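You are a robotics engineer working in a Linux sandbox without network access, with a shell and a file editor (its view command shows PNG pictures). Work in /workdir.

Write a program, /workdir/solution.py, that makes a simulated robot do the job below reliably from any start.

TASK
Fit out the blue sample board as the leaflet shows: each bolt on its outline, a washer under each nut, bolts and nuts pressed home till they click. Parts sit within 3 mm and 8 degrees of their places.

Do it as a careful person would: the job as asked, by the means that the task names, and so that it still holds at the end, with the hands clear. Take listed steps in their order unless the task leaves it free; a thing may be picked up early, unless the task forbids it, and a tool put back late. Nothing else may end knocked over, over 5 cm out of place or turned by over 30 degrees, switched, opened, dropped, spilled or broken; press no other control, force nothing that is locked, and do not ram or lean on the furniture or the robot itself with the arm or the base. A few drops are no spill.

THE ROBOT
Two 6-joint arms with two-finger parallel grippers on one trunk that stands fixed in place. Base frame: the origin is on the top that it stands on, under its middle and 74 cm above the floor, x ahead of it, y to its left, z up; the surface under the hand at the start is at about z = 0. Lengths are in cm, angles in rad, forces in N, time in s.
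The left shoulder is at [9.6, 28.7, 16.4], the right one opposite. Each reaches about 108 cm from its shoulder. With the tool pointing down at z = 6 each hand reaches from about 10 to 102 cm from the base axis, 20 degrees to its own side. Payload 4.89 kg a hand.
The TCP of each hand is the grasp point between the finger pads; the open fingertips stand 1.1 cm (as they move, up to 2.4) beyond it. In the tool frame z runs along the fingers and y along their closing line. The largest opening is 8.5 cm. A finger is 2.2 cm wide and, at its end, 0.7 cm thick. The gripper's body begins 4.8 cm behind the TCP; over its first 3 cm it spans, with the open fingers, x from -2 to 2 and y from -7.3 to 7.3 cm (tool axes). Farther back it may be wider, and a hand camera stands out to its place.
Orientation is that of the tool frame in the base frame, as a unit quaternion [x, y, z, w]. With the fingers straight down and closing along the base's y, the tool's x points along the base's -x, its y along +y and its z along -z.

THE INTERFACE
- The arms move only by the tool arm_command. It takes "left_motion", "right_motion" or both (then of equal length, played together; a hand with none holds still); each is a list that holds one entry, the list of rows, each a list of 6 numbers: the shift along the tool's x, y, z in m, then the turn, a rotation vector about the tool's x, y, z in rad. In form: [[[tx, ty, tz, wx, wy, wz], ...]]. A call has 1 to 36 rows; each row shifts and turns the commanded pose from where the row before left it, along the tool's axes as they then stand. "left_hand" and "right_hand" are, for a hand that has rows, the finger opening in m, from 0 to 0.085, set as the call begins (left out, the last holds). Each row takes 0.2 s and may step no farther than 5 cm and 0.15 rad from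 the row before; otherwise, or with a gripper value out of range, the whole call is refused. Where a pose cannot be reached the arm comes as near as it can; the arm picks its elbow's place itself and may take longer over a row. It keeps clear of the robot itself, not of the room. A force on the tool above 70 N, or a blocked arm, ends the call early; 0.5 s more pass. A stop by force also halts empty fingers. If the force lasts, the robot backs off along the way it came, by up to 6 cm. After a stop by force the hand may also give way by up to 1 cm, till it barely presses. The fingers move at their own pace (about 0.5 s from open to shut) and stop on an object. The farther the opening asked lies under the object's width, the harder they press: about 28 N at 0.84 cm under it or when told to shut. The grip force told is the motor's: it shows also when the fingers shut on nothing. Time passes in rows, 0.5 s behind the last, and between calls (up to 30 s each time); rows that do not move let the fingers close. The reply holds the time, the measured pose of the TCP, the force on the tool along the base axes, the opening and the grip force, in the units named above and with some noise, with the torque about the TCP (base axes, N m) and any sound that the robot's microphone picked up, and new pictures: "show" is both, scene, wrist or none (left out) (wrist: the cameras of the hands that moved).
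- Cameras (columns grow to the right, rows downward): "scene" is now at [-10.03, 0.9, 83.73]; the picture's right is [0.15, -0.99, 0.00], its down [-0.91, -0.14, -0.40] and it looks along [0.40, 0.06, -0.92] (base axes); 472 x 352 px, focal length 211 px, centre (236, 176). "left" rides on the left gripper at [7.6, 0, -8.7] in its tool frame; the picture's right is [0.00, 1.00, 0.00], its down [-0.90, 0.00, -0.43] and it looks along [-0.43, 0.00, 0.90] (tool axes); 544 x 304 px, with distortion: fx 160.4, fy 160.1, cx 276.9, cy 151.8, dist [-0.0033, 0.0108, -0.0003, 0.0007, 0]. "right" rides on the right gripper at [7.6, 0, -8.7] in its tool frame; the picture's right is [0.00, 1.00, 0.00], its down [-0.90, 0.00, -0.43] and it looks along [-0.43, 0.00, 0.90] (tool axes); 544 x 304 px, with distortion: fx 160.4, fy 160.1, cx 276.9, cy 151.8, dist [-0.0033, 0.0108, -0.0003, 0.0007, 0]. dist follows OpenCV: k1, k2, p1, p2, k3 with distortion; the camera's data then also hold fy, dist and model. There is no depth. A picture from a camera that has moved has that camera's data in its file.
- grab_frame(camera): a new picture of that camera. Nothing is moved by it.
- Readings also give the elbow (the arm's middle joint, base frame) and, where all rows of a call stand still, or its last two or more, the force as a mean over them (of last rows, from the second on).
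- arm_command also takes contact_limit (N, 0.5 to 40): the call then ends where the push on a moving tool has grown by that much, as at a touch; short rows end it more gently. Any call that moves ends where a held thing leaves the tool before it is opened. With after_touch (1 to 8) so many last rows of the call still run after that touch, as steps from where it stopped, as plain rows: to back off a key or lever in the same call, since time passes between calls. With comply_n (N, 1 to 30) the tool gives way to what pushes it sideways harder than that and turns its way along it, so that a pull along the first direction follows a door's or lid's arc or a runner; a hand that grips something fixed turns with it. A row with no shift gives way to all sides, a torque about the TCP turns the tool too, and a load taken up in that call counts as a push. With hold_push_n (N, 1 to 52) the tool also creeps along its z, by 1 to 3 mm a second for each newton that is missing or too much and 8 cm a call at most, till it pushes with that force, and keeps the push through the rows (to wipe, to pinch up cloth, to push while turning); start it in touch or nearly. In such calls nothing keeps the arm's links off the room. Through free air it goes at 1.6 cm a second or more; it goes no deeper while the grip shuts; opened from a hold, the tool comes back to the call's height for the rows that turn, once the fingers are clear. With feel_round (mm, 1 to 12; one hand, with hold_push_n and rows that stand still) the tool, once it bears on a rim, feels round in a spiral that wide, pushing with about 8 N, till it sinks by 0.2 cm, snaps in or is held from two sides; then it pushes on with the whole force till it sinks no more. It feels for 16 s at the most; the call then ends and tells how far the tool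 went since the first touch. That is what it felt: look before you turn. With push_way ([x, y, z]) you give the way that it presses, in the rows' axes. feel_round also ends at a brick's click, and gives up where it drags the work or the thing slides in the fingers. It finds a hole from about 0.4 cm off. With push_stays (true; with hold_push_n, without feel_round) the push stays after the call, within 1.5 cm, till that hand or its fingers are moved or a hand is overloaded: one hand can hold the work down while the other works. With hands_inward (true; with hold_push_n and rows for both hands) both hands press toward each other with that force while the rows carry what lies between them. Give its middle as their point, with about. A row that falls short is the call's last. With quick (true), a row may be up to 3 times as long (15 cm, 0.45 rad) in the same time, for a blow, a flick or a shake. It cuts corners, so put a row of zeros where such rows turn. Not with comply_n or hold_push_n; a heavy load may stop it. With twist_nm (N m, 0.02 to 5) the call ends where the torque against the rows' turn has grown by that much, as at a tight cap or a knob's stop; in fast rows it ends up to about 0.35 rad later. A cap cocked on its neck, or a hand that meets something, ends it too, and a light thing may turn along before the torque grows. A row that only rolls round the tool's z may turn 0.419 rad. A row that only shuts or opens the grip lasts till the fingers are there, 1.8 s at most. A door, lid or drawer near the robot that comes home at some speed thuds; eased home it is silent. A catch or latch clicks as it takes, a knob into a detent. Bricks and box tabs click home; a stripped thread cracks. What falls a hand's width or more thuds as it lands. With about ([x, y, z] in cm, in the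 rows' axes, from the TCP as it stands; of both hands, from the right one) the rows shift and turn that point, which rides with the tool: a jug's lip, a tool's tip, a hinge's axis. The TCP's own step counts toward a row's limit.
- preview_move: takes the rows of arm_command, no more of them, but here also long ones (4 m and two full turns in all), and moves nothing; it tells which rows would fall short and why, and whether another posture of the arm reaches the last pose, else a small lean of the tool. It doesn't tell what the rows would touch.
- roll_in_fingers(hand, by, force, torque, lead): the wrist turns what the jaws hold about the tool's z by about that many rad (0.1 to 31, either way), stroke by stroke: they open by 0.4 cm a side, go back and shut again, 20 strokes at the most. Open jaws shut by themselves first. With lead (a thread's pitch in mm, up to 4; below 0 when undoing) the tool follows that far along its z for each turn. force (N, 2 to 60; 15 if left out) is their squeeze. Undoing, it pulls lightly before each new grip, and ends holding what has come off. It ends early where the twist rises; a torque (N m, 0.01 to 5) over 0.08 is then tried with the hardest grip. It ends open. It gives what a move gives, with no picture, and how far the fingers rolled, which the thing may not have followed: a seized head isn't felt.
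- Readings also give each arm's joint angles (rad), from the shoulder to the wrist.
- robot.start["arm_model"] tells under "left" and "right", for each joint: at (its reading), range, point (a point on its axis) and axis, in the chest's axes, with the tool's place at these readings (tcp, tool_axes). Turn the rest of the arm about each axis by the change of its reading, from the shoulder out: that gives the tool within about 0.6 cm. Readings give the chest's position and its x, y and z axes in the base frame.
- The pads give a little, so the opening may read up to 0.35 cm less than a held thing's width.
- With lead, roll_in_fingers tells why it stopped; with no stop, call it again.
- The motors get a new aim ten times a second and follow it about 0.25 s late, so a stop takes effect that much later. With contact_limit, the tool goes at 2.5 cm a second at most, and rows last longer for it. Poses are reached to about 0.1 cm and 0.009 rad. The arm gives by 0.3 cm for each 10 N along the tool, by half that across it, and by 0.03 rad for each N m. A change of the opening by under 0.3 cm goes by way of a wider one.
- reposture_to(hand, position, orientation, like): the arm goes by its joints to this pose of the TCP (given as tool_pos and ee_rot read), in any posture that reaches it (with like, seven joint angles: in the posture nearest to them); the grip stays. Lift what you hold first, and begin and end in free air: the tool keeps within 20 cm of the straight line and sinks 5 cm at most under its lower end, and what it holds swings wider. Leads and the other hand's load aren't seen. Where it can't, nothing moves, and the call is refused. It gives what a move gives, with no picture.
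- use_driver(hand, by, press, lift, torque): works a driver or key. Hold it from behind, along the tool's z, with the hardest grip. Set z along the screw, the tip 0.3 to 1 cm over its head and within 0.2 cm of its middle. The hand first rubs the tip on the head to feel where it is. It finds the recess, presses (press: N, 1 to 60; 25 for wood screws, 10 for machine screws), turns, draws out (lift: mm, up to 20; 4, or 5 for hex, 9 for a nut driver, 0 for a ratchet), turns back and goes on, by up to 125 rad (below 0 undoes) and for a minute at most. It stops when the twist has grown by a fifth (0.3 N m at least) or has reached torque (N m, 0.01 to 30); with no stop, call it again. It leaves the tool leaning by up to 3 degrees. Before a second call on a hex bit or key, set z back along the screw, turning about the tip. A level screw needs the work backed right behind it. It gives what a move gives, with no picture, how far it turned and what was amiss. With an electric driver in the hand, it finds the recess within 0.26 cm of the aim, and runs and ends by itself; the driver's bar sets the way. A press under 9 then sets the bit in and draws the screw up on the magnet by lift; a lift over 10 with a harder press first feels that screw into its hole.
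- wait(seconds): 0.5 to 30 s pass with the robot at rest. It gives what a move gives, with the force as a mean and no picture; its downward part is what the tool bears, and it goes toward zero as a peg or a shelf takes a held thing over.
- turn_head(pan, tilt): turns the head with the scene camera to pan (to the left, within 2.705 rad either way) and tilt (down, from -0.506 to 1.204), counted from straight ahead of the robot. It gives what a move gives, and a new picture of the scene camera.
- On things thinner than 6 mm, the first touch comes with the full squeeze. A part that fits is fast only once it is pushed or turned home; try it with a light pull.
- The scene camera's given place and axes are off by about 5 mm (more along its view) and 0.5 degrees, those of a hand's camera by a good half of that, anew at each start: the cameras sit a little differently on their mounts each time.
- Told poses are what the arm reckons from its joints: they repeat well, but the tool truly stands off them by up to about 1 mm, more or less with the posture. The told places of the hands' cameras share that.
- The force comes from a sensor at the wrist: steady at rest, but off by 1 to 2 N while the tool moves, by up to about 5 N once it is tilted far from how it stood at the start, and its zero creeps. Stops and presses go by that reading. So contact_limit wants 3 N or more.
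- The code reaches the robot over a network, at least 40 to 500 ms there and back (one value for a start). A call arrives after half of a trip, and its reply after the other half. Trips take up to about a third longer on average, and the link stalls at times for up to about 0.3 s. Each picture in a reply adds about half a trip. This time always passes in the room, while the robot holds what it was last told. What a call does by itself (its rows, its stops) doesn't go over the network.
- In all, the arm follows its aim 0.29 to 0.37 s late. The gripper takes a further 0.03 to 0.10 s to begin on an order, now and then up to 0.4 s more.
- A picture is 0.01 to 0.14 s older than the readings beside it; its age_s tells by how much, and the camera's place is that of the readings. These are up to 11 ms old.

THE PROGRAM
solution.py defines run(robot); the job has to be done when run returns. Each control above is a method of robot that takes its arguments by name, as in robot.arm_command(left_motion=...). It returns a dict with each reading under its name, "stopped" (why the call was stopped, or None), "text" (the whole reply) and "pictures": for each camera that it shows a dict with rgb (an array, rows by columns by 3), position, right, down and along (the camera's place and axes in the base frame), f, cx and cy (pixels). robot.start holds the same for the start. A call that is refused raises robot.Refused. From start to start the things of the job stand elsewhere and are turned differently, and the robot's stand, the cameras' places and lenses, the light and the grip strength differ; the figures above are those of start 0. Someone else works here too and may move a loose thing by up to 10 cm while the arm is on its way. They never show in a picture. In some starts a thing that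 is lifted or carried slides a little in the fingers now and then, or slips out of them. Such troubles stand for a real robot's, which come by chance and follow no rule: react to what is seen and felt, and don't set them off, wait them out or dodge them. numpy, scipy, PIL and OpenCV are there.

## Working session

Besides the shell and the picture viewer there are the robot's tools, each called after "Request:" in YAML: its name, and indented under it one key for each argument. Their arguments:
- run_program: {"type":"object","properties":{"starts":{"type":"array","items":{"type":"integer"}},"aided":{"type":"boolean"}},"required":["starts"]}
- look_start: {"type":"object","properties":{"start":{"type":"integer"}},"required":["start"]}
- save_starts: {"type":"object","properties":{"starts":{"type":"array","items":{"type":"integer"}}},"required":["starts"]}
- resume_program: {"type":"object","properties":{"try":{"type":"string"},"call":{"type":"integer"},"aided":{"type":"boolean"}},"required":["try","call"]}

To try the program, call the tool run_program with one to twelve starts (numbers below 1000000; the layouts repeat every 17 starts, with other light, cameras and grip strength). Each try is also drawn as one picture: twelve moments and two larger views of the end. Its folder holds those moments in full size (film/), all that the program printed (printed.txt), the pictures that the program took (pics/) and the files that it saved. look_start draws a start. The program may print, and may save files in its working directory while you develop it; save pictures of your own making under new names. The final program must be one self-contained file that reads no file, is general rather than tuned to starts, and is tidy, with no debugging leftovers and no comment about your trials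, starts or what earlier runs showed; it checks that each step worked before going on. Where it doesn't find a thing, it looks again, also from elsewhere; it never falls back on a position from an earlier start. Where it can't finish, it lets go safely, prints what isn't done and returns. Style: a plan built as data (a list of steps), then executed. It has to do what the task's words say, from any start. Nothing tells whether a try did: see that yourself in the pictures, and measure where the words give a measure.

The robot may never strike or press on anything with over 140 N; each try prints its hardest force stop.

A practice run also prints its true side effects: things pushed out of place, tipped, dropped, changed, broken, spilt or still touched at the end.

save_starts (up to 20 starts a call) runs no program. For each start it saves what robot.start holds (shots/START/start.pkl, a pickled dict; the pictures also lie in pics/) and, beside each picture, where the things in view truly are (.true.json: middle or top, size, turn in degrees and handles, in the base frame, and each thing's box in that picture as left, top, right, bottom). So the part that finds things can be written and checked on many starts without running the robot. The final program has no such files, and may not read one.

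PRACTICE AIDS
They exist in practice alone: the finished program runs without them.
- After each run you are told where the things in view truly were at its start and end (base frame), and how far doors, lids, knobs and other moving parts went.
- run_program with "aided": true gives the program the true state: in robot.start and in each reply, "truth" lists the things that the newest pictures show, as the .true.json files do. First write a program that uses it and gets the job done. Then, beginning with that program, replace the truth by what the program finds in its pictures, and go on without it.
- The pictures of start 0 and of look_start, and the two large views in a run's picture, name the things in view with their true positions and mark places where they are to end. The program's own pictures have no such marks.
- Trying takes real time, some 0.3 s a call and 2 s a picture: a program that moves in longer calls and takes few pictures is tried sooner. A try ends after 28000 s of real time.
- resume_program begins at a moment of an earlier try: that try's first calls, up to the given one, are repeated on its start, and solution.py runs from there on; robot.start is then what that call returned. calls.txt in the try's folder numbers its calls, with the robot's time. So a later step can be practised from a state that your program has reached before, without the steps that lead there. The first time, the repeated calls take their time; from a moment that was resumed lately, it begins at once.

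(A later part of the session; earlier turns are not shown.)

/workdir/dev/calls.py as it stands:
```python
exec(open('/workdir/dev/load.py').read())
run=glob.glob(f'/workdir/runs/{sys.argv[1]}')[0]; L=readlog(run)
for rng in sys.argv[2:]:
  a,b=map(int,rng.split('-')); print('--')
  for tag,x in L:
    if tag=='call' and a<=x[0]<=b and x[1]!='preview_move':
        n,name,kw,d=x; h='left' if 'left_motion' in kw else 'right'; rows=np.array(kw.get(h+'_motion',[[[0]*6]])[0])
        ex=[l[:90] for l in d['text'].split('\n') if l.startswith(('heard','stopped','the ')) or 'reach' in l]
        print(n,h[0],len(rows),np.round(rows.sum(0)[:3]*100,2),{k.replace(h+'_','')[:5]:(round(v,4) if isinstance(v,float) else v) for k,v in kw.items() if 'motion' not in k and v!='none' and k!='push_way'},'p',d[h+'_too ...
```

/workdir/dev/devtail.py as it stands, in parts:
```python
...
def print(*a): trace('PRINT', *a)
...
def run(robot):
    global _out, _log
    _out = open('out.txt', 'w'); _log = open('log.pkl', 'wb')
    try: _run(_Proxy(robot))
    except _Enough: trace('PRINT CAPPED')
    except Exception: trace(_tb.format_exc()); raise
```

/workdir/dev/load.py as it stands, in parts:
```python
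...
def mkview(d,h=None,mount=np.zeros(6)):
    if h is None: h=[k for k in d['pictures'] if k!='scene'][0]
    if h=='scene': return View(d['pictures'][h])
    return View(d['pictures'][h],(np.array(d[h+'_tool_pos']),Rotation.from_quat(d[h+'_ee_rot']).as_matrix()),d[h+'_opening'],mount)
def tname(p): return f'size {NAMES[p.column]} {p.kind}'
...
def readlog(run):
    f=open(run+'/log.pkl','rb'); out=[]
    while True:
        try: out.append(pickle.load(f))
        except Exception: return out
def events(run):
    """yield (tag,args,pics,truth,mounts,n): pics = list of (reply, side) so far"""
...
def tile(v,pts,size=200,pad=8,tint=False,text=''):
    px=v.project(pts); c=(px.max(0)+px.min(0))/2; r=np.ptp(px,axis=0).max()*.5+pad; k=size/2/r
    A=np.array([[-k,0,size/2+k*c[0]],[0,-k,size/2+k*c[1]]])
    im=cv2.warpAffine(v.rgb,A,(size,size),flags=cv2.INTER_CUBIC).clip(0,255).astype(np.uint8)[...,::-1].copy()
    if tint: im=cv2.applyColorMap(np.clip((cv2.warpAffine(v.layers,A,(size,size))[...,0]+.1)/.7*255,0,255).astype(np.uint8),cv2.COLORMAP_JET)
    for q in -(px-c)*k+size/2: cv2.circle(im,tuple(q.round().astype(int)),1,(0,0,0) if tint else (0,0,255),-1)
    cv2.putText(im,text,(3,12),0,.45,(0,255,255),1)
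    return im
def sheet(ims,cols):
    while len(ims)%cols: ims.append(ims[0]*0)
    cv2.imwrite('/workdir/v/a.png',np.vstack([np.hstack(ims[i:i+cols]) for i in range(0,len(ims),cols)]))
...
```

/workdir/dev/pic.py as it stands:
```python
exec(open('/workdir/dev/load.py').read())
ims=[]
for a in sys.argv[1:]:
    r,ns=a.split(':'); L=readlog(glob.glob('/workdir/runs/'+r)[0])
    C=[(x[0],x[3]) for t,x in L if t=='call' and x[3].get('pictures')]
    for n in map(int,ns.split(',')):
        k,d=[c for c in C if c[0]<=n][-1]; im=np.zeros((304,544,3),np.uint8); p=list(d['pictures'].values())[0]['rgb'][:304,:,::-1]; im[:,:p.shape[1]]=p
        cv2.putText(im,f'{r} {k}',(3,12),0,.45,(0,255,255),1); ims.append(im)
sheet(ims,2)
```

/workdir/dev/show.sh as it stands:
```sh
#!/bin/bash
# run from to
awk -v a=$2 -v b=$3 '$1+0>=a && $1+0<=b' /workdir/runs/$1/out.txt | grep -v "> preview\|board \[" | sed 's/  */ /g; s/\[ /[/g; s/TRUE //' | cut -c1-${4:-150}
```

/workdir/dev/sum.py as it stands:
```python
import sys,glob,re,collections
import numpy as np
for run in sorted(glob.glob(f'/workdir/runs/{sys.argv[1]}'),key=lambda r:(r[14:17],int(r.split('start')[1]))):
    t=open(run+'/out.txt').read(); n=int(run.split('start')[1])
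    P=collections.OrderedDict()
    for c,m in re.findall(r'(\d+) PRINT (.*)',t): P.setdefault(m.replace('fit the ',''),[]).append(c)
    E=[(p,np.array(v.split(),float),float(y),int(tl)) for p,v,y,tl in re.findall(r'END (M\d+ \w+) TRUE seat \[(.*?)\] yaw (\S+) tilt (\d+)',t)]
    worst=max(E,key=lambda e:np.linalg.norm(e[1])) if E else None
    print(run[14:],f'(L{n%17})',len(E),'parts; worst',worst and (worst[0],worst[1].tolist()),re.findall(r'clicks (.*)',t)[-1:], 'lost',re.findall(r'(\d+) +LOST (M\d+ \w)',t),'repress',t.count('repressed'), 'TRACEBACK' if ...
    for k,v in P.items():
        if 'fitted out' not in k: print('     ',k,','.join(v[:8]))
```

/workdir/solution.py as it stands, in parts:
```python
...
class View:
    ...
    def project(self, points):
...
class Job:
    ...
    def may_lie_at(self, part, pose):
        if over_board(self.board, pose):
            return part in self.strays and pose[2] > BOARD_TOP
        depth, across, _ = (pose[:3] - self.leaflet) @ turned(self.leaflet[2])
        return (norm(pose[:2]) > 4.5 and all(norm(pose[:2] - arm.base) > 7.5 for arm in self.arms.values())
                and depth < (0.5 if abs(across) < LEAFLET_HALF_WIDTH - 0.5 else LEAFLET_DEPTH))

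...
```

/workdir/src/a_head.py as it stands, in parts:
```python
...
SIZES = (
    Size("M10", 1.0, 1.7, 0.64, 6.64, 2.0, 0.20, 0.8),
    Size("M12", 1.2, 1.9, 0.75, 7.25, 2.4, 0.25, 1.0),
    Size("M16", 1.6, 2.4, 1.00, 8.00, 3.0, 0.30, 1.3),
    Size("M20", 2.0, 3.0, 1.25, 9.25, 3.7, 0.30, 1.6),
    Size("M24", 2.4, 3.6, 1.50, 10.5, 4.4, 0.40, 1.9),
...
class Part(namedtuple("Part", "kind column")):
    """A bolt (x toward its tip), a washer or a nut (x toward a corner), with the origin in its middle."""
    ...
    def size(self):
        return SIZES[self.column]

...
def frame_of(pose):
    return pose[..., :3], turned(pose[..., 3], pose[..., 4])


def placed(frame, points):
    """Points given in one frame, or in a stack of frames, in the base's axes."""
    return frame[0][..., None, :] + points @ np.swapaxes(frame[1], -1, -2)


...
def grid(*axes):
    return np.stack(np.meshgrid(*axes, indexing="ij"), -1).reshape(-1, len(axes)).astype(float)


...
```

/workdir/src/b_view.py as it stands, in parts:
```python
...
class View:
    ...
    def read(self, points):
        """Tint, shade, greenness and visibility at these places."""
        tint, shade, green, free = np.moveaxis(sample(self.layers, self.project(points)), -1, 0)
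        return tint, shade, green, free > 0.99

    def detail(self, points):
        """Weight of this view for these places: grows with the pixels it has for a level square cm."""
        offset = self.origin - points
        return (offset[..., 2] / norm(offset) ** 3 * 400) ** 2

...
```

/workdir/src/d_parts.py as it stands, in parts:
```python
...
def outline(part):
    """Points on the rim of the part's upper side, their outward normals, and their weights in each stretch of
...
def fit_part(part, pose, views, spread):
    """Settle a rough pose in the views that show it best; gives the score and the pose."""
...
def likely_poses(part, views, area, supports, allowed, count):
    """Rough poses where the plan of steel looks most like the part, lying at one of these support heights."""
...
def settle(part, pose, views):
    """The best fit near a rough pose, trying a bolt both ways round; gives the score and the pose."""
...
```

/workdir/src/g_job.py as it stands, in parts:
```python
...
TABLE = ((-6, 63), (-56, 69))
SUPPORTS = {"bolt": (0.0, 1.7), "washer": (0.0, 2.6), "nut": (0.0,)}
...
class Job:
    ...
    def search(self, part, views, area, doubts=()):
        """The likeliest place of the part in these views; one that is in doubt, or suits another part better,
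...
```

```bash
cd /workdir && python3 dev/pic.py 014_start37:205,208 014_start42:532,536 && dev/show.sh 014_start42 520 562 170; python3 dev/calls.py 014_start42 531-537; dev/show.sh 014_start37 650 668 170;  python3 dev/calls.py 014_start37 663-668
```

```text
 521 grasp right 0.07 [0.24 33.58 2.55 -0.03 0. 0. ] 4.7 [0. 0. 1.6] 0
 527 candidate 0.57 rival 0.39 doubt 0.0 [35.76 -21.21 0.95 -0. 0. ] err [16.45 15.5 -0.05] yaw 30 tilt 0
 529 grasp right 1.26 [0.23 33.77 2.55 -1.28 0. 0. ] 4.7 [0. 0. 1.6] 0
 532 exact 0.64 [35.81 -21.66 0.95 0.09 0. ] err [17.73 13.58 -0.05] yaw -25 tilt 0
 536 PRINT fit the M24 nut: the fingers don't get down beside it
 541 candidate 0.50 rival 0.38 doubt 0.0 [35.53 -21.18 0.95 0.2 0. ] err [19.03 11.93 -0.05] yaw -18 tilt 0
 544 grasp right 0.24 [0.24 33.58 2.55 -0.03 0. 0. ] 4.7 [0. 0. 1.6] 0
 550 candidate 0.57 rival 0.39 doubt 0.0 [35.77 -21.26 0.95 0.11 0. ] err [18.09 13.52 -0.05] yaw -24 tilt 0
 552 grasp right 1.2 [0.23 33.75 2.55 0.93 0. 0. ] 4.7 [0. 0. 1.6] 0
 555 exact 0.64 [35.77 -20.84 0.95 0.06 0. ] err [17.32 14.93 -0.05] yaw -27 tilt 0
 561 PRINT fit the M24 nut: the fingers don't get down beside it
--
531 r 2 [-0.07  0.11  5.56] {'conta': 8} p [35.82, -21.22, 5.99] F [-0.2, 0.0, 0.1] T [-0.02, -0.02, 0.03] o 5.35 0.0 
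532 r 1 [0. 0. 0.] {'show': 'wrist'} p [35.83, -21.22, 6.0] F [-0.4, -0.2, 0.3] T [0.03, -0.04, 0.02] o 5.35 0.1 
533 r 3 [0. 0. 0.] {'hand': 0.047} p [35.83, -21.22, 6.0] F [-0.7, 0.0, 0.0] T [-0.02, -0.08, 0.01] o 4.72 0.1 
534 r 2 [-0.37 -0.24  0.65] {} p [35.82, -21.63, 5.37] F [-0.7, 0.2, 0.3] T [-0.05, -0.08, 0.02] o 4.72 0.0 
535 r 15 [-0.02 -0.03  2.82] {'conta': 5} p [35.79, -21.62, 3.65] F [-0.3, 0.3, 0.6] T [-0.05, -0.08, 0.02] o 4.77 0.0 ['stopped in row 12 (right hand): touch; the']
536 r 1 [ 0.    0.   -0.05] {} p [35.78, -21.62, 3.65] F [-0.5, 0.1, 0.5] T [-0.04, -0.08, 0.02] o 4.77 0.1 
537 r 3 [0. 0. 0.] {'hand': 0.0537} p [35.77, -21.72, 3.63] F [-0.6, 0.6, -0.2] T [-0.09, -0.08, 0.02] o 5.35 0.0 
 650 grasp right -0.56 [0.14 43.09 2.57 0.51 0. 0. ] 2.8 [0. 0. 2.17] 0
 656 candidate 0.67 rival 0.54 doubt 0.0 [46.82 -22.6 0.4 -0.43 0. ] err [0.02 0.01 0. ] yaw -2 tilt 0
 658 grasp right -0.28 [0.14 43.18 2.57 -0.57 0. 0. ] 2.8 [0. 0. 2.17] 0
 661 exact 0.69 [46.78 -22.56 0.4 -0.41 0. ] err [-0.03 0.03 0. ] yaw -1 tilt 0
 667 PRINT fit the M10 nut: the fingers don't get down beside it
--
663 r 2 [-0.04  0.01  0.62] {} p [46.87, -22.58, 4.3] F [-0.7, -1.6, 2.6] T [0.13, -0.1, -0.02] o 2.79 0.1 
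664 r 2 [ 0.09 -0.01  0.03] {} p [46.74, -22.57, 4.21] F [-0.8, -0.9, 2.1] T [0.08, -0.07, -0.01] o 2.79 0.8 
665 r 2 [-0.04  0.03 -0.06] {} p [46.74, -22.57, 4.22] F [-0.2, -0.9, 1.5] T [0.13, -0.04, 0.01] o 2.79 0.5 
666 r 9 [-0.04  0.02  1.65] {'conta': 5} p [46.73, -22.61, 3.67] F [-0.3, -1.2, 1.2] T [0.19, -0.07, -0.02] o 2.76 0.0 ['stopped in row 6 (right hand): touch; the ']
667 r 1 [ 0.   -0.   -0.05] {} p [46.84, -22.52, 3.78] F [-1.0, -1.3, 1.2] T [0.2, -0.15, -0.03] o 2.76 0.2 
668 r 3 [0. 0. 0.] {'hand': 0.0336} p [46.84, -22.53, 3.78] F [-0.7, -1.0, 1.1] T [0.16, -0.11, -0.03] o 3.35 0.0 
```

View /workdir/v/a.png

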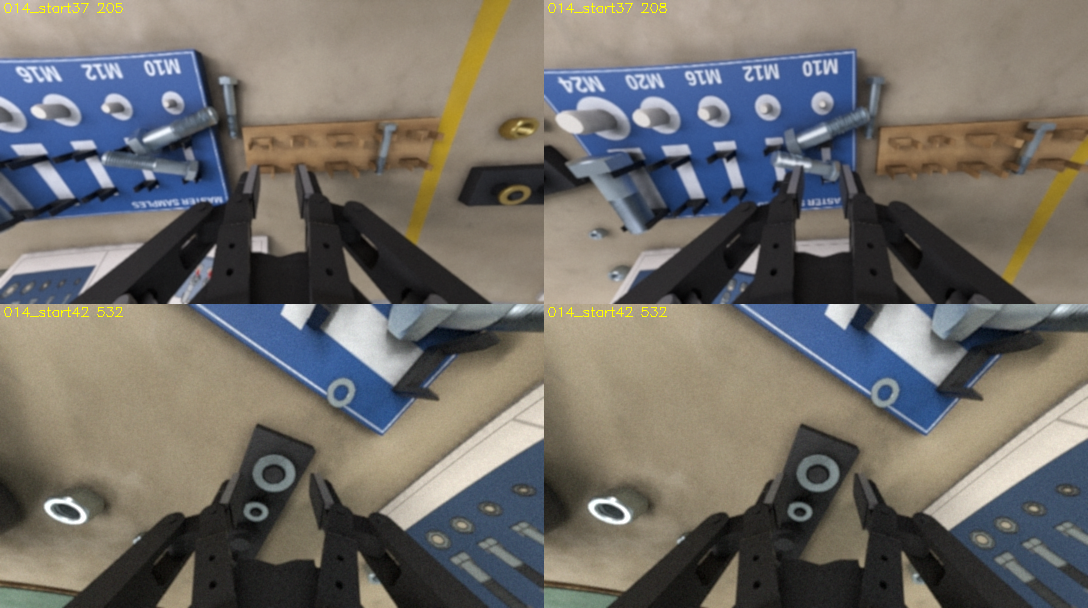

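```bash
cd /workdir && python3 dev/pic.py 014_start37:653,661 && cp v/a.png v/b.png; grep -c narrow runs/014_start42/solution.py; cat dev/t17.py; dev/show.sh 014_start42 505 521 170; dev/show.sh 014_start37 667 700 150 | head -20
```

```text
3
exec(open('/workdir/dev/load.py').read())
ims=[]
for a in sys.argv[1:]:
    r,n,kind,c=a.split(':'); p=Part(kind,int(c)); L=readlog('/workdir/runs/'+r); M={}; T={}; P=[]
    for tag,x in L:
        if tag=='mount': M[x[0]]=x[1]
        if tag=='call':
            if x[0]>int(n): break
            for t in x[3].get('truth') or []: T[t['name']]=t
            if x[3].get('pictures'): P.append(x[3])
    t=T[tname(p)]; pose=np.array([*t['centre'],np.radians(t['yaw']+90),0])
    for d in P[-2:]:
        h=list(d['pictures'])[0]; v=mkview(d,h,M[h]); s,q=fit_part(p,pose,[v],(.1,.1,0,0,0)); pts=placed(frame_of(q),outline(p)[0])
        ims+= [tile(v,pts[::2],160,14,text=f'{r[9:]} {s:.2f}'),tile(v,pts[::2],160,14,tint=True)]
sheet(ims,8)
 511 DROP M10 washer [15.6 4.85] True went [-0.05 -0.09] z 2.2 tilt 0
 518 fit the M24 nut
 518 candidate 0.50 rival 0.38 doubt 0.0 [35.53 -21.18 0.95 0.2 0. ] err [19.03 11.93 -0.05] yaw -18 tilt 0
 521 grasp right 0.07 [0.24 33.58 2.55 -0.03 0. 0. ] 4.7 [0. 0. 1.6] 0
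 667 PRINT fit the M10 nut: the fingers don't get down beside it
 672 candidate 0.64 rival 0.47 doubt 0.0 [46.78 -22.72 0.4 -0.4 0. ] err [-0.02 -0.78 0. ] yaw -4 tilt 0
 675 grasp right -0.45 [0.14 43.09 2.57 -1.58 0. 0. ] 2.8 [0. 0. 2.17] 0
 681 candidate 0.79 rival 0.53 doubt 0.0 [47.13 -22.03 0.4 -0.33 0. ] err [0.04 -0.02 0. ] yaw 0 tilt 0
 683 grasp right -0.64 [0.16 43.73 2.57 -1.53 0. 0. ] 2.8 [0. 0. 2.17] 0
 686 exact 0.80 [47.16 -22. 0.4 -0.33 0. ] err [0.05 0.02 0. ] yaw 0 tilt 0
 694 grip 1.67 miss [-0.1 0.05 0.03] F [-0.4 -1.1 1.5]
```

View /workdir/v/b.png

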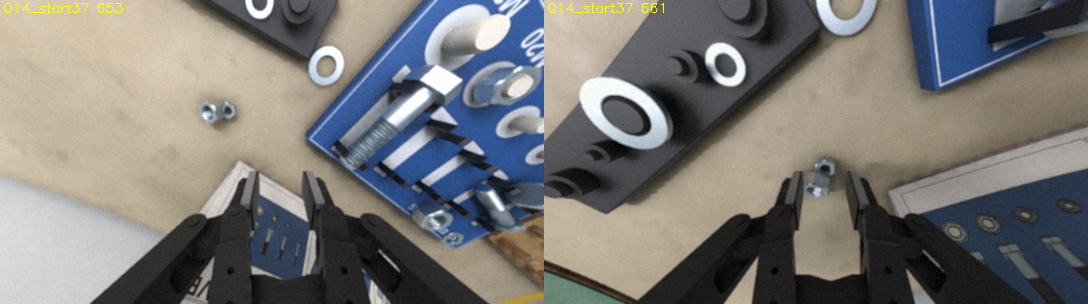

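```bash
cd /workdir && cat > dev/t20.py <<'E'
# survey views round a part's true place: RUN kind col
exec(open('/workdir/dev/load.py').read())
def survey_views(run):
    L=readlog(run); M={}; T={}; P=[]
    txt=open(run+'/out.txt').read(); n=int(re.search(r'(\d+) fit the',txt).group(1))
    for tag,x in L:
        if tag=='mount': M[x[0]]=x[1]
        if tag=='call' and x[0]<=n:
            for t in x[3].get('truth') or []: T[t['name']]=t
            if x[3].get('pictures') and 'scene' not in x[3]['pictures']: P.append(x[3])
    return [mkview(d,None,M[list(d['pictures'])[0]]) for d in P],T
if __name__=='__main__':
    V,T=survey_views('/workdir/runs/'+sys.argv[1]); p=Part(sys.argv[2],int(sys.argv[3])); t=T[tname(p)]
    pose=np.array([*t['centre'],np.radians(t['yaw']+90),0]); ims=[]; print(pose)
    for v in V:
        pts=placed(frame_of(pose),outline(p)[0])
        if v.read(pts)[3].mean()>.5:
            s,q=fit_part(p,pose,[v],(.1,.1,0,.1,0)); pts=placed(frame_of(q),outline(p)[0])
            ims+=[tile(v,pts[::2],160,14,text=f'{s:.2f} d{v.detail(pose[:3]):.2f}'),tile(v,pts[::2],160,14,tint=True)]
    print(settle(p,pose,V)); print(likely_poses(p,V,TABLE,SUPPORTS[p.kind],lambda q:True,12))
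    sheet(ims,8)
E
python3 dev/t20.py 014_start42 nut 4
```

```text
[ 19.    -36.9     1.     -0.279   0.   ]
(0.8608812527608549, array([ 19.013, -36.893,   1.   ,  -0.256,   0.   ]))
[array([ 19.  , -37.  ,   0.95,   0.  ,   0.  ]), array([26.75,  3.  ,  0.95,  0.  ,  0.  ]), array([ 57.25, -29.5 ,   0.95,   0.  ,   0.  ]), array([26.75, -3.25,  0.95,  0.  ,  0.  ]), array([27.  ,  9.25,  0.95,  0.  ,  0.  ]), array([31.75, -3.5 ,  0.95,  0.  ,  0.  ]), array([37.75, -9.75,  0.95,  0.  ,  0.  ]), array([44.25, 33.75,  0.95,  0.  ,  0.  ]), array([31.75, -9.75,  0.95,  0.  ,  0.  ]), array([22.25,  3.  ,  0.95,  0.  ,  0.  ]), array([32.  ,  2.75,  0.95,  0.  ,  0.  ]), array([22.5 ,  9.25,  0.95,  0.  ,  0.  ])]
```

View /workdir/v/a.png

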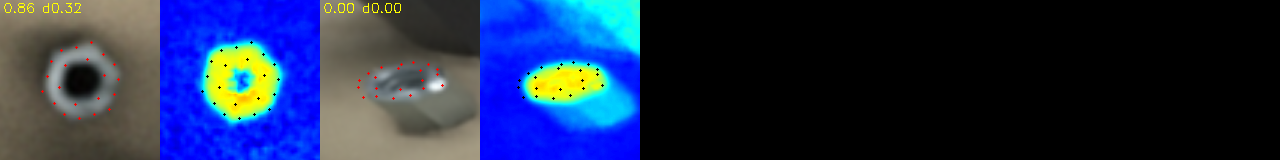

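```bash
cd /workdir && cat > dev/replay.py <<'E'
# replay a run's own program on its logged replies up to call n; gives namespace and job
import pickle,sys,re
def replay(run,n,src=None):
    f=open(f'/workdir/runs/{run}/log.pkl','rb'); C=[]
    while True:
        try: t,x=pickle.load(f)
        except Exception: break
        if t=='call': C.append(x)
    s=open(src or f'/workdir/runs/{run}/solution.py').read().replace("open('out.txt', 'w')","open('/tmp/replay.txt','w')").replace("open('log.pkl', 'wb')","open('/dev/null','wb')")
    ns={}; exec(s,ns); jobs=[]; J=ns['Job']; init=J.__init__
    def hook(self,r): jobs.append(self); init(self,r)
    J.__init__=hook
    class Stop(BaseException): pass
    class R:
        class Refused(Exception): pass
        start=C[0][3]; k=0
        def __getattr__(s,name):
            def call(**kw):
                if R.k>=n: raise Stop
                x=C[R.k]; R.k+=1; assert x[1]==name,(x[0],x[1],name); return x[3]
            return call
    st=dict(C[0][3]); st['left_tool_pos']=[57,42,29]; R.start=st
    try: ns['run'](R())
    except Stop: pass
    return ns,jobs[0]
E
cat > /tmp/a.py <<'E'
exec(open('/workdir/dev/replay.py').read())
ns,job=replay('014_start42',518); globals().update(ns)
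import builtins; print=builtins.print
p=Part('nut',4); V=job.surveys[0]; pose=np.array([19,-36.9,1,-.27,0])
print(len(job.surveys),len(V),settle(p,pose,V),job.may_lie_at(p,pose),job.leaflet)
print(likely_poses(p,V,TABLE,(0,),lambda q:job.may_lie_at(p,q),6))
v=max(V,key=lambda v:v.detail(pose[:3])*v.read(pose[:3])[3]); print(v.origin,v.project(pose[:3]))
cv2.imwrite('/workdir/v/a.png',np.hstack([v.rgb[...,::-1].astype(np.uint8),cv2.applyColorMap(np.clip((v.layers[...,0]+.1)/.7*255,0,255).astype(np.uint8),cv2.COLORMAP_JET)*(v.layers[...,:1]!=0)]))
E
time python3 /tmp/a.py
```

```text
1 16 (0.0826903865804502, array([ 19.5 , -36.46,   1.  ,  -0.66,   0.  ])) True [50.99 -0.16 -0.08]
[array([ 57.25, -29.5 ,   0.95,   0.  ,   0.  ]), array([ 10.25, -21.25,   0.95,   0.  ,   0.  ]), array([  9.  , -20.5 ,   0.95,   0.  ,   0.  ]), array([ 35.5 , -21.25,   0.95,   0.  ,   0.  ]), array([ 34.25, -20.25,   0.95,   0.  ,   0.  ]), array([ 35.  , -22.75,   0.95,   0.  ,   0.  ])]
[ 23.51 -35.99  27.01] [271.18 117.18]
real	0m18.415s
user	0m24.186s
sys	0m0.208s
```

View /workdir/v/a.png

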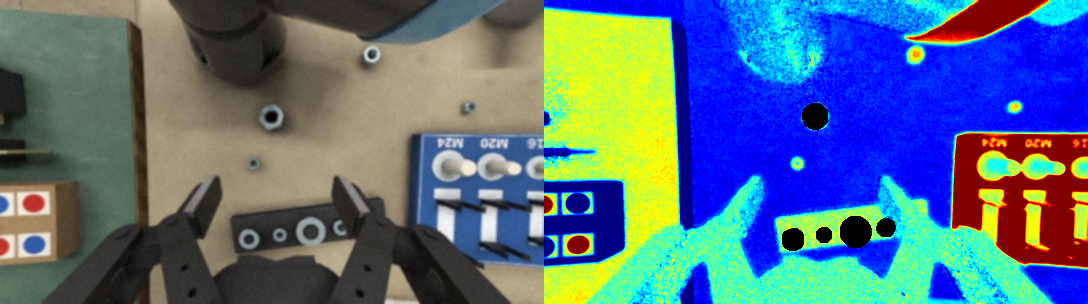

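```bash
cd /workdir && grep -n "fit the\|candidate\|DROP\|grip\|exact" runs/014_start42/out.txt | sed 's/  */ /g' | awk '$2+0>=280 && $2+0<=520' | cut -c1-160
```

```text
57: 287 candidate 0.83 rival 0.41 doubt 0.0 [ 36.79 -30.8 2.78 0. 0. ] TRUE err [-0.01 -0. -0.02] yaw 0 tilt 0
59: 292 exact 0.92 [ 36.78 -30.76 2.87 0. 0. ] TRUE err [-0.02 0.04 0.07] yaw 0 tilt 0
60: 300 grip 4.37 miss [-0.01 0.03 -0.01] F [-1. 0.3 0.5]
61: 314 DROP M24 washer [-2.04 1.45] True went [-0.16 -0.04] z 3.7 tilt 42
62: 321 fit the M20 washer
63: 321 candidate 0.83 rival 0.64 doubt 0.0 [ 19.13 -36.88 2.36 0. 0. ] TRUE err [-16.37 -15.58 -0.44] yaw 0 tilt 0
69: 337 candidate 0.78 rival 0.67 doubt 0.0 [ 18.71 -37. 0.98 0. 0. ] TRUE err [-16.79 -15.7 -1.82] yaw 0 tilt 0
82: 353 exact 0.57 [ 18.85 -36.97 1.23 0. 0. ] TRUE err [-16.65 -15.67 -1.57] yaw 0 tilt 0
83: 359 grip 3.59 miss [-0.01 0.03 -0.02] F [ 0. 0.2 -0.2]
90: 372 PRINT fit the M20 washer: it didn't go home
92: 385 fit the M16 washer
93: 385 candidate 0.80 rival 0.55 doubt 0.0 [ 37.99 -40.33 2.64 0. 0. ] TRUE err [-0.01 -0.03 -0.16] yaw 0 tilt 0
95: 397 candidate 0.84 rival 0.51 doubt 0.0 [ 37.99 -40.35 2.8 0. 0. ] TRUE err [-0.01 -0.05 -0. ] yaw 0 tilt 0
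97: 402 exact 0.83 [ 38.02 -40.39 2.81 0. 0. ] TRUE err [ 0.02 -0.09 0.01] yaw 0 tilt 0
98: 410 grip 2.96 miss [-0.05 -0.04 0.03] F [-0.1 0.2 -0.3]
99: 424 DROP M16 washer [44.73 10.44] False went [0.97 0.06] z 1.5 tilt 90
100: 431 fit the M12 washer
101: 431 candidate 0.80 rival 0.57 doubt 0.0 [ 36.18 -26.04 2.65 0. 0. ] TRUE err [-0.02 -0.04 -0.05] yaw 0 tilt 0
103: 440 candidate 0.86 rival 0.57 doubt 0.0 [ 36.16 -26.02 2.67 0. 0. ] TRUE err [-0.04 -0.02 -0.03] yaw 0 tilt 0
105: 445 exact 0.84 [ 36.19 -26.07 2.76 0. 0. ] TRUE err [-0.01 -0.07 0.06] yaw 0 tilt 0
106: 453 grip 2.35 miss [ 0.05 -0.05 0.01] F [-0.7 0.6 0.5]
108: 459 PRINT fit the M12 washer: the right arm was stopped
110: 472 fit the M10 washer
111: 472 candidate 0.81 rival 0.78 doubt 0.0 [ 37.39 -35.57 2.6 0. 0. ] TRUE err [-0.01 0.03 -0.1 ] yaw 0 tilt 0
114: 483 candidate 0.84 rival 0.79 doubt 0.0 [ 37.46 -35.59 2.78 0. 0. ] TRUE err [0.06 0.01 0.08] yaw 0 tilt 0
116: 489 exact 0.80 [ 37.4 -35.6 2.65 0. 0. ] TRUE err [ 0. -0. -0.05] yaw 0 tilt 0
117: 497 grip 1.95 miss [-0.01 0.05 0.03] F [-0.3 0.3 0.1]
118: 511 DROP M10 washer [15.6 4.85] True went [-0.05 -0.09] z 2.2 tilt 0
119: 518 fit the M24 nut
120: 518 candidate 0.50 rival 0.38 doubt 0.0 [ 35.53 -21.18 0.95 0.2 0. ] TRUE err [19.03 11.93 -0.05] yaw -18 tilt 0
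```

```bash
cd /workdir && python3 dev/calls.py 014_start42 452-461; dev/show.sh 014_start42 453 472; python3 - <<'E'
import glob,re,collections,numpy as np
exec(open('/workdir/dev/load.py').read())
D=collections.defaultdict(list)
for r in glob.glob('/workdir/runs/01[0-4]*'):
    p=None
    for l in open(r+'/out.txt'):
        m=re.match(r' *\d+ fit the (M\d+) (\w+)',l)
        if m: p=Part(m.group(2),[s.name for s in SIZES].index(m.group(1)))
        m=re.search(r'grip ([\d.]+) miss',l)
        if m and p: D[p].append(round(float(m.group(1))-p.width,2))
for p in sorted(D): print(p,sorted(collections.Counter(D[p]).items()))
E
```

```text
--
452 r 1 [0. 0. 0.] {'show': 'wrist'} p [36.24, -26.12, 4.51] F [-0.8, 0.5, 0.2] T [-0.09, -0.12, 0.01] o 2.35 24.4 
453 r 2 [0. 0. 0.] {} p [36.24, -26.12, 4.51] F [-0.7, 0.6, 0.5] T [-0.1, -0.08, 0.02] o 2.35 25.0 
455 r 2 [ 0.    0.   -6.99] {'conta': 12} p [36.24, -26.06, 11.49] F [-1.0, -0.2, -0.8] T [0.01, -0.12, -0.01] o 2.35 24.7 
456 r 13 [-14.16  24.89  -0.02] {} p [27.03, 9.19, 11.48] F [-0.7, 0.6, 0.1] T [-0.09, -0.09, 0.01] o 2.35 24.9 
457 r 1 [0. 0. 0.] {'show': 'wrist'} p [27.04, 9.17, 11.47] F [-0.6, 0.4, 0.0] T [-0.07, -0.09, 0.0] o 2.35 24.7 
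458 r 2 [ 0.1   0.04 -0.03] {} p [26.94, 9.19, 11.46] F [-0.3, 0.0, -0.2] T [-0.02, -0.03, 0.0] o 2.35 25.1 
459 r 2 [-0.01  0.03  4.98] {'conta': 8} p [26.96, 9.24, 8.19] F [-0.3, 0.9, 1.4] T [-0.07, -0.08, 0.01] o 2.35 24.9 ['stopped in row 2 (right hand): touch; the ']
460 r 3 [0. 0. 0.] {} p [26.95, 9.23, 8.19] F [-0.5, 0.4, 0.3] T [-0.05, -0.06, 0.01] o 2.35 24.6 
461 r 1 [0. 0. 0.] {'conta': 15} p [26.95, 9.23, 8.19] F [-1.1, 0.5, 0.8] T [-0.07, -0.13, 0.01] o 2.35 24.4 
 453 grip 2.35 miss [0.05 -0.05 0.01] F [-0.7 0.6 0.5]
 459 PRINT fit the M12 washer: the right arm was stopped
 467 LOST M12 washer [36.22 -26.14 4.5 ] 2.35
 472 fit the M10 washer
 472 candidate 0.81 rival 0.78 doubt 0.0 [37.39 -35.57 2.6 0. 0. ] err [-0.01 0.03 -0.1 ] yaw 0 tilt 0
M10 bolt [(-0.09, 4), (-0.08, 8), (-0.07, 5), (-0.06, 2)]
M12 bolt [(-0.08, 2), (-0.05, 9), (-0.04, 9), (-0.03, 1)]
M16 bolt [(-0.1, 2), (-0.09, 4), (-0.08, 3), (-0.07, 1), (-0.06, 1), (-0.05, 2), (-0.04, 4), (-0.03, 3)]
M20 bolt [(-0.09, 4), (-0.08, 6), (-0.07, 4), (-0.05, 1), (-0.04, 4)]
M24 bolt [(-0.08, 3), (-0.07, 2), (-0.06, 1), (-0.05, 5), (-0.03, 5), (-0.02, 2), (0.71, 3)]
M10 nut [(-0.04, 2), (-0.03, 1), (-0.02, 13), (0.02, 2), (0.03, 2)]
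M12 nut [(-0.02, 5), (-0.01, 3), (0.01, 3), (0.02, 6), (0.03, 2)]
M16 nut [(-0.01, 4), (0.0, 6), (0.01, 5), (0.02, 3)]
M20 nut [(-0.08, 1), (-0.01, 2), (0.0, 13), (0.01, 5)]
M24 nut [(-0.02, 1), (-0.01, 2), (0.0, 14), (0.01, 1)]
M10 washer [(-1.53, 1), (-0.09, 1), (-0.08, 1), (-0.05, 3), (-0.04, 7), (-0.03, 1), (-0.01, 1), (0.0, 3), (0.02, 1), (0.2, 1)]
M12 washer [(-0.1, 2), (-0.07, 2), (-0.06, 2), (-0.05, 4), (-0.04, 1), (-0.03, 3), (0.0, 4), (0.01, 1)]
M16 washer [(-0.11, 1), (-0.09, 1), (-0.08, 1), (-0.07, 1), (-0.06, 1), (-0.05, 2), (-0.04, 3), (-0.03, 3), (-0.01, 1), (0.0, 3), (0.01, 1)]
M20 washer [(-0.15, 1), (-0.11, 2), (-0.1, 1), (-0.06, 4), (-0.05, 1), (-0.03, 5), (-0.02, 5)]
M24 washer [(-0.15, 1), (-0.12, 1), (-0.11, 1), (-0.07, 1), (-0.05, 4), (-0.04, 2), (-0.03, 2), (-0.02, 2), (-0.01, 2), (0.0, 3)]
```

```bash
cd /workdir && grep -H "leaves\|left the\|slip\|slid\|thud" runs/00[5-9]*/out.txt runs/01[0-3]*/out.txt | grep -v "slide -\|slide 0" | sed 's/  */ /g; s/runs\///; s/\/out.txt//' | cut -c1-170 | head -40; grep -H LOST runs/01[0-4]*/out.txt | sed 's/  */ /g; s/runs\///; s/\/out.txt//'
```

```text
007_start3: 98 > arm_com ['stopped in row 9 (left hand): the held thing left the tool; the commanded pose is now the measured one']
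008_start2: 96 > arm_com ['stopped in row 8 (left hand): the held thing left the tool; the commanded pose is now the measured one']
008_start2: 203 > arm_com ['stopped in row 8 (left hand): the held thing left the tool; the commanded pose is now the measured one']
008_start5: 59 > arm_com ['stopped in row 8 (left hand): the held thing left the tool; the commanded pose is now the measured one']
008_start6: 58 > arm_com ['stopped in row 12 (left hand): the held thing left the tool; the commanded pose is now the measured one']
012_start0: 543 > arm_com ['stopped in row 3 (right hand): the held thing left the tool; the commanded pose is now the measured one']
013_start11: 170 > arm_com ['stopped in row 2 (right hand): the held thing left the tool; the commanded pose is now the measured one']
013_start2: 230 > arm_com ['stopped in row 3 (left hand): the held thing left the tool; the commanded pose is now the measured one']
013_start6: 235 > arm_com ['stopped in row 2 (left hand): the held thing left the tool; the commanded pose is now the measured one']
013_start6: 273 > arm_com ['stopped in row 3 (left hand): the held thing left the tool; the commanded pose is now the measured one']
012_start0: 544 LOST M20 nut [16.23 -1.21 11.41] 0.0
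013_start10: 708 LOST M10 nut [ 29.21 -14.37 2.46] 1.68
013_start11: 171 LOST M16 bolt [42.16 18.35 6.26] 0.0
013_start13: 874 LOST M20 nut [ 39.66 -39.27 4.59] 2.88
013_start2: 231 LOST M12 bolt [41.89 36.34 7.9 ] 0.0
013_start6: 236 LOST M12 bolt [46.92 39.83 5.59] 0.0
013_start6: 274 LOST M12 bolt [46.81 39.8 7.91] 0.0
014_start37: 305 LOST M24 washer [ 37.01 -31.49 8.5 ] 0.0
014_start39: 559 LOST M24 nut [ 25.87 -34.31 2.53] 3.59
014_start39: 621 LOST M20 nut [ 48.44 -28.25 2.72] 3.0
014_start41: 499 LOST M10 washer [ 43.33 -29.32 4.44] 1.96
014_start41: 597 LOST M20 nut [ 34.03 -40.27 2.63] 3.0
014_start41: 649 LOST M16 nut [ 46.99 -40.28 2.49] 2.39
014_start42: 380 LOST M20 washer [ 19.21 -36.8 3. ] 3.59
014_start42: 467 LOST M12 washer [ 36.22 -26.14 4.5 ] 2.35
014_start42: 663 LOST M16 nut [ 9.21 -21.17 2.56] 2.39
014_start43: 168 LOST M16 bolt [24.08 41.35 9.17] 0.0
014_start43: 590 LOST M20 nut [ 32.42 -18.25 2.57] 3.0
014_start43: 676 LOST M12 nut [28.51 9.59 8.89] 0.0
```

```bash
cd /workdir && python3 dev/sum.py '014*' | cut -c1-150; python3 - <<'E'
exec(open('/workdir/dev/load.py').read())
for r in sorted(glob.glob('/workdir/runs/0*')):
    try: t=open(r+'/out.txt').read()
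    except: continue
    if 'held thing left' not in t: continue
    L=[x for g,x in readlog(r) if g=='call' and x[1]=='arm_command'] if 'log.pkl' in str(glob.glob(r+'/*')) else []
    for i,x in enumerate(L):
        if 'held thing left' in x[3]['text']:
            h='left' if 'left_motion' in x[2] else 'right'
            j=max(k for k in range(i) if L[k][2].get(h+'_hand')==0)
            print(r[14:],x[0],'since grip',round(x[3]['time']-L[j][3]['time'],1),'call len',round(x[3]['time']-L[i-1][3]['time'],1),'w',L[j+1][3][h+'_opening'],'from',L[j][3][h+'_tool_pos'],'at',x[3][h+'_tool_pos'])
E
```

```text
014_start35 (L1) 3 parts; worst ('M12 nut', [-0.06, 0.05, 0.08]) [] lost [] repress 0 
014_start37 (L3) 4 parts; worst ('M24 bolt', [-0.01, 0.05, 0.03]) [] lost [('305', 'M24 w')] repress 1 
      look over the table: the right arm fell short 4
      M12 bolt: the left arm was stopped 212,230
      M24 washer: the right arm was stopped 304
      M10 nut: the fingers don't get down beside it 667
      Not done: M12 bolt 727
014_start39 (L5) 5 parts; worst ('M20 bolt', [0.02, 0.1, -0.02]) [] lost [('559', 'M24 n'), ('621', 'M20 n')] repress 1 
      M24 nut: it didn't go home 551
      M20 nut: it didn't go home 613
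014_start41 (L7) 5 parts; worst ('M20 washer', [0.05, 0.0, 0.08]) [] lost [('499', 'M10 w'), ('597', 'M20 n'), ('649', 'M16 n')] repress 0 
      M10 washer: it didn't go home 491
      M20 nut: it didn't go home 589
      M16 nut: it didn't go home 641
014_start42 (L8) 1 parts; worst ('M20 nut', [-0.02, 0.0, 0.03]) [] lost [('380', 'M20 w'), ('467', 'M12 w'), ('663', 'M16 n')] repress 0 
      M20 washer: it didn't go home 372
      M12 washer: the right arm was stopped 459
      M24 nut: the fingers don't get down beside it 536,561
      M16 nut: it didn't go home 655
      Not done: M24 nut 753
014_start43 (L9) 1 parts; worst ('M12 bolt', [-0.01, -0.02, 0.01]) [] lost [('168', 'M16 b'), ('590', 'M20 n'), ('676', 'M12 n')] repress 0 
      M16 bolt: the right arm was stopped 167
      M10 washer: the fingers closed to 0.47 cm 457
      M10 washer: the fingers closed to 2.2 cm 493
      M20 nut: it didn't go home 582
      M12 nut: the right arm was stopped 675
      Not done: M10 washer 726
007_start3 98 since grip 4.5 call len 2.9 w 1.93 from [46.28, 30.61, 2.66] at [44.64, 13.1, 11.47]
008_start2 96 since grip 3.7 call len 2.4 w 1.91 from [38.43, 7.15, 2.66] at [27.17, 7.77, 11.47]
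008_start2 203 since grip 3.7 call len 2.4 w 0.93 from [30.72, 40.51, 3.66] at [34.39, 35.15, 11.53]
008_start5 59 since grip 3.4 call len 2.3 w 2.32 from [44.24, 21.93, 2.92] at [43.59, 19.01, 11.54]
008_start6 58 since grip 4.0 call len 2.8 w 2.32 from [29.33, 58.56, 2.72] at [46.31, 38.54, 11.47]
012_start0 543 since grip 7.7 call len 1.2 w 3.0 from [12.89, -2.78, 2.56] at [16.32, -1.16, 11.46]
013_start11 170 since grip 5.5 call len 2.9 w 1.57 from [42.17, 18.37, 2.59] at [42.16, 18.35, 6.24]
013_start2 230 since grip 5.6 call len 3.4 w 1.16 from [41.88, 36.35, 2.61] at [41.88, 36.35, 7.88]
013_start6 235 since grip 4.2 call len 2.1 w 1.16 from [46.9, 39.83, 2.56] at [46.92, 39.84, 5.62]
013_start6 273 since grip 5.2 call len 3.1 w 1.16 from [46.88, 39.83, 2.59] at [46.81, 39.8, 7.94]
014_start37 304 since grip 4.5 call len 2.6 w 4.28 from [37.02, -31.47, 4.19] at [37.0, -31.49, 8.48]
014_start43 167 since grip 5.9 call len 3.7 w 1.55 from [24.14, 41.48, 2.6] at [24.08, 41.35, 9.18]
014_start43 675 since grip 15.7 call len 2.1 w 1.88 from [48.38, -47.6, 2.66] at [28.51, 9.59, 8.86]
```

```bash
cd /workdir && (dev/show.sh 014_start39 545 551; dev/show.sh 014_start39 607 613; dev/show.sh 014_start41 487 491; dev/show.sh 014_start41 583 589; dev/show.sh 014_start42 649 655; dev/show.sh 014_start43 576 582) | grep -v "press\|arm_com.*touch" | cut -c1-170; python3 dev/pic.py 014_start39:545,607 014_start41:583 014_start42:649 014_start43:576 014_start41:487
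```

```text
 551 eased [2.4 0.6 15. ] -1
 551 PRINT fit the M24 nut: it didn't go home
 613 eased [0.9 -1.5 14.5] 0
 613 PRINT fit the M20 nut: it didn't go home
 488 over seat [-0.04 0.17 2.13] yaw 100.0 tilt 0 F [-1.1 1.3 6.7]
 490 in [0.06 -0.01 2.07] F [2.4 -0.6 -5. ]
 491 felt [0.25 0.27 1.35] F [1.3 -0.5 -5.5]
 491 PRINT fit the M10 washer: it didn't go home
 583 in [-0. -0.04 1.63] F [-0.3 -1.1 1.6]
 584 felt [0.08 -0.04 1.6 ] F [-4.4 0.5 8.6]
 589 eased [-0.8 1.6 13.2] 0
 589 PRINT fit the M20 nut: it didn't go home
 655 eased [-0.8 -1.3 13.4] 0
 655 PRINT fit the M16 nut: it didn't go home
 582 eased [1. 0. 13.4] 0
 582 PRINT fit the M20 nut: it didn't go home
```

View /workdir/v/a.png

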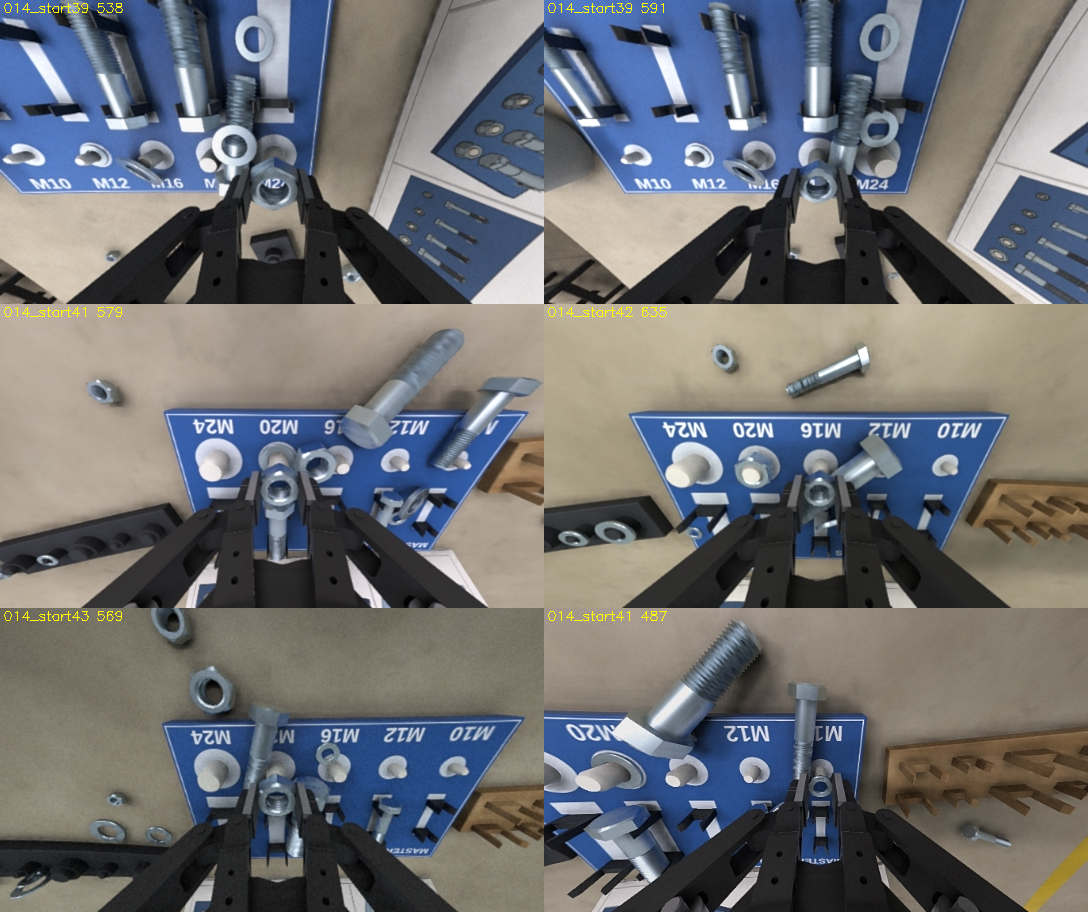

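```bash
cd /workdir && cat dev/mkset.py dev/t14.py dev/t9.py; cat > dev/mkdrops.py <<'E'
exec(open('/workdir/dev/load.py').read())
out=[]
for run in sorted(glob.glob('/workdir/runs/014*')):
    E=list(events(run))
    for i,(tag,x,pics,T,n) in enumerate(E):
        if tag=='stray' and i+1<len(E) and E[i+1][0]=='close':
            c=E[i+1]; slim=lambda P:[({k:v for k,v in d.items() if k!='truth'},h,m) for d,h,m in P]
            out.append(dict(run=run[14:],n=n,part=x[0],at=x[1],far=slim(pics[-x[2]:]),board=x[3],fitted=x[4],leaflet=x[5],close=slim(c[2][-c[1][2]:]) if c[1][2] else [],T=c[3]))
pickle.dump(out,open('/workdir/dev/drops.pkl','wb')); print(len(out)); print(out[0]['T'][tname(Part(*out[0]['part']))]); print([ (k,v['size'],v['centre']) for k,v in out[0]['T'].items() if 'size' not in k])
E
python3 dev/mkdrops.py; cat > dev/t21.py <<'E'
exec(open('/workdir/dev/load.py').read())
D=pickle.load(open('/workdir/dev/drops.pkl','rb')); ims=[]
for i,e in enumerate(D):
    p=Part(*e['part']); t=e['T'][tname(p)]
    if p.kind not in sys.argv[1:]: continue
    c=np.array(t['centre']); pts=c+grid([-1,1],[-1,1],[0])*(p.size.length/2.6 if p.kind=='bolt' else p.width/2+.3)
    V=[mkview(*a) for a in (e['far']+e['close'])[-2:]]
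    for v in V: ims.append(tile(v,pts,150,4,text=f"{i} {p.size.name} z{c[2]} t{t['tilt']}"))
sheet(ims,8)
E
python3 dev/t21.py washer
```

```text
exec(open('/workdir/dev/load.py').read())
S=[]
for run in sorted(sum([glob.glob('/workdir/runs/'+a) for a in sys.argv[1:]],[])):
    for tag,x,pics,T,n in events(run):
        if tag=='pick' and tname(Part(*x[0])) in T: S.append((run[14:],n,x[0],x[1],pics[-x[2]:],T[tname(Part(*x[0]))]))
pickle.dump(S,open('/workdir/dev/picks.pkl','wb')); print(len(S))
exec(open('load.py').read())
S=pickle.load(open('picks.pkl','rb')); E=[]; seen=set()
for run,n,p,pose,pics,t in S:
    p=Part(*p)
    if p.kind!=sys.argv[1] or (run,p) in seen: continue
    seen.add((run,p)); V=[mkview(*q) for q in pics]
    s,q=settle(p,pose,V); r=fit_part(p,q*(1,1,1,1,-1)+(0,0,0,np.pi if p.kind=='bolt' else np.pi/6,0),V,np.array(SPREADS[p.kind])*(.5,.5,.5,.5*(p.kind=='bolt'),.5))[0]
    riv=max(settle(Part(p.kind,c),q,V)[0] for c in (p.column-1,p.column+1) if 0<=c<5)
    e=(q[:3]-t['centre'])@turned(q[3]); dy=np.degrees(wrap(q[3]-np.radians(t['yaw']+90),np.pi/3 if p.kind=='nut' else 2*np.pi))*(p.kind!='washer')
    last=fit_part(p,q,V[-1:],(.03,.03,0,0,0))[0]
    E.append([*e,s,s-r,s-riv,last])
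    if np.abs(e).max()>.25 or (s-r<.05 and p.kind=='bolt') or s-riv<.03 or s<.52 or abs(dy)>8 or last<.45: print(run,n,p,e,f'{s:.2f} rev {r:.2f} riv {riv:.2f} last {last:.2f} dy {dy:.0f} pitch {q[4]:.2f}')
print(len(E),np.mean(E,0),np.std(E,0),np.min(E,0))
exec(open('load.py').read())
M=pickle.load(open('mounts.pkl','rb'))
SUP={'bolt':(0,1.7),'washer':(2.6,),'nut':(0,)}
E={k:[] for k in SUP}
for run in sorted(glob.glob('../runs/005*/log.pkl'))[int(sys.argv[1]):int(sys.argv[2])]:
    L=dict(pickle.load(open(run,'rb'))); T=pickle.load(open(run.replace('log','truth'),'rb')); print(run); t0=time.time()
    V=[mkview(d,None,M[run,t[0]][0]) for t,d in L.items() if t[1]=='s' or t[1:] in ('c0','c2')]
    board=M[run,'r'][1]; gone=[]
    ok=lambda p:(np.abs(to_board(board,p[:3])[:2])-BOARD_HALF).max()>0 and min(norm(p[:2]-(6,42)),norm(p[:2]-(6,-42)))>7.5 and norm(p[:2])>4.5 and all(footprint(g,(p[:3]-q[:3])@turned(q[3]))>.5 for g,q in gone)
    for kind in SUP:
      line=''
      for c in range(5)[::-1]:
        p=Part(kind,c); t=T.get(tname(p))
        if t is None: print(p,'no truth'); continue
        C=likely_poses(p,V,((-3,62),(-54,68)),SUP[kind],ok,6)
        F=[settle(p,q,V) for q in C]
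        good=[k for k,f in enumerate(F) if norm(f[1][:2]-t['centre'][:2])<1.5]
        bad=max([f for k,f in enumerate(F) if k not in good],key=lambda f:f[0],default=(0,0))
        if not good: print('  ',p,'MISSED',t['centre'],bad); continue
        s,q=max([F[k] for k in good],key=lambda f:f[0]); gone.append((p,q))
        dy=np.degrees(wrap(q[3]-np.radians(t['yaw']+90),{'bolt':2*np.pi,'nut':np.pi/3,'washer':1e-9}[kind]))
        E[kind].append([*(q[:3]-t['centre']),dy])
        line+=f' | r{good[0]} {s:.2f}/{bad[0]:.2f}'+(f' !!{np.round(bad[1][:3],1)}' if bad[0]>s-.03 else '')+(f' yaw{dy:.0f}' if abs(dy)>8 else '')
      print('  ',kind,line)
for k,e in E.items(): print(k,np.median(e,0),np.std(e,0),np.abs(e).max(0))
56
{'name': 'size twenty-four bolt', 'centre': [30.0, 63.0, 1.5], 'size': [3.6, 10.5, 4.2], 'yaw': -178.0, 'tilt': 30, 'foot_top_z': [-1.5, 4.6]}
[('blue sample board', [33.0, 20.0, 5.3], [33.5, 12.7, 2.7]), ('leaflet', [42.0, 19.3, 26.5], [61.4, 13.0, 13.3]), ('washer board', [25.2, 6.0, 3.2], [41.8, -19.1, 1.6]), ('bolt rest', [24.4, 6.8, 4.5], [37.2, 44.3, 2.2]), ('tube carton lid', [27.5, 11.5, 5.3], [35.2, -72.8, 2.7]), ('long divider', [25.9, 0.3, 4.0], [24.5, -74.0, 3.0]), ('short divider', [10.0, 0.3, 4.0], [15.5, -67.6, 3.0]), ('white sleeve', [2.6, 2.6, 3.9], [27.0, 76.5, 1.9]), ('pivot nut', [2.4, 2.8, 1.3], [34.9, 66.2, 0.7])]
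```

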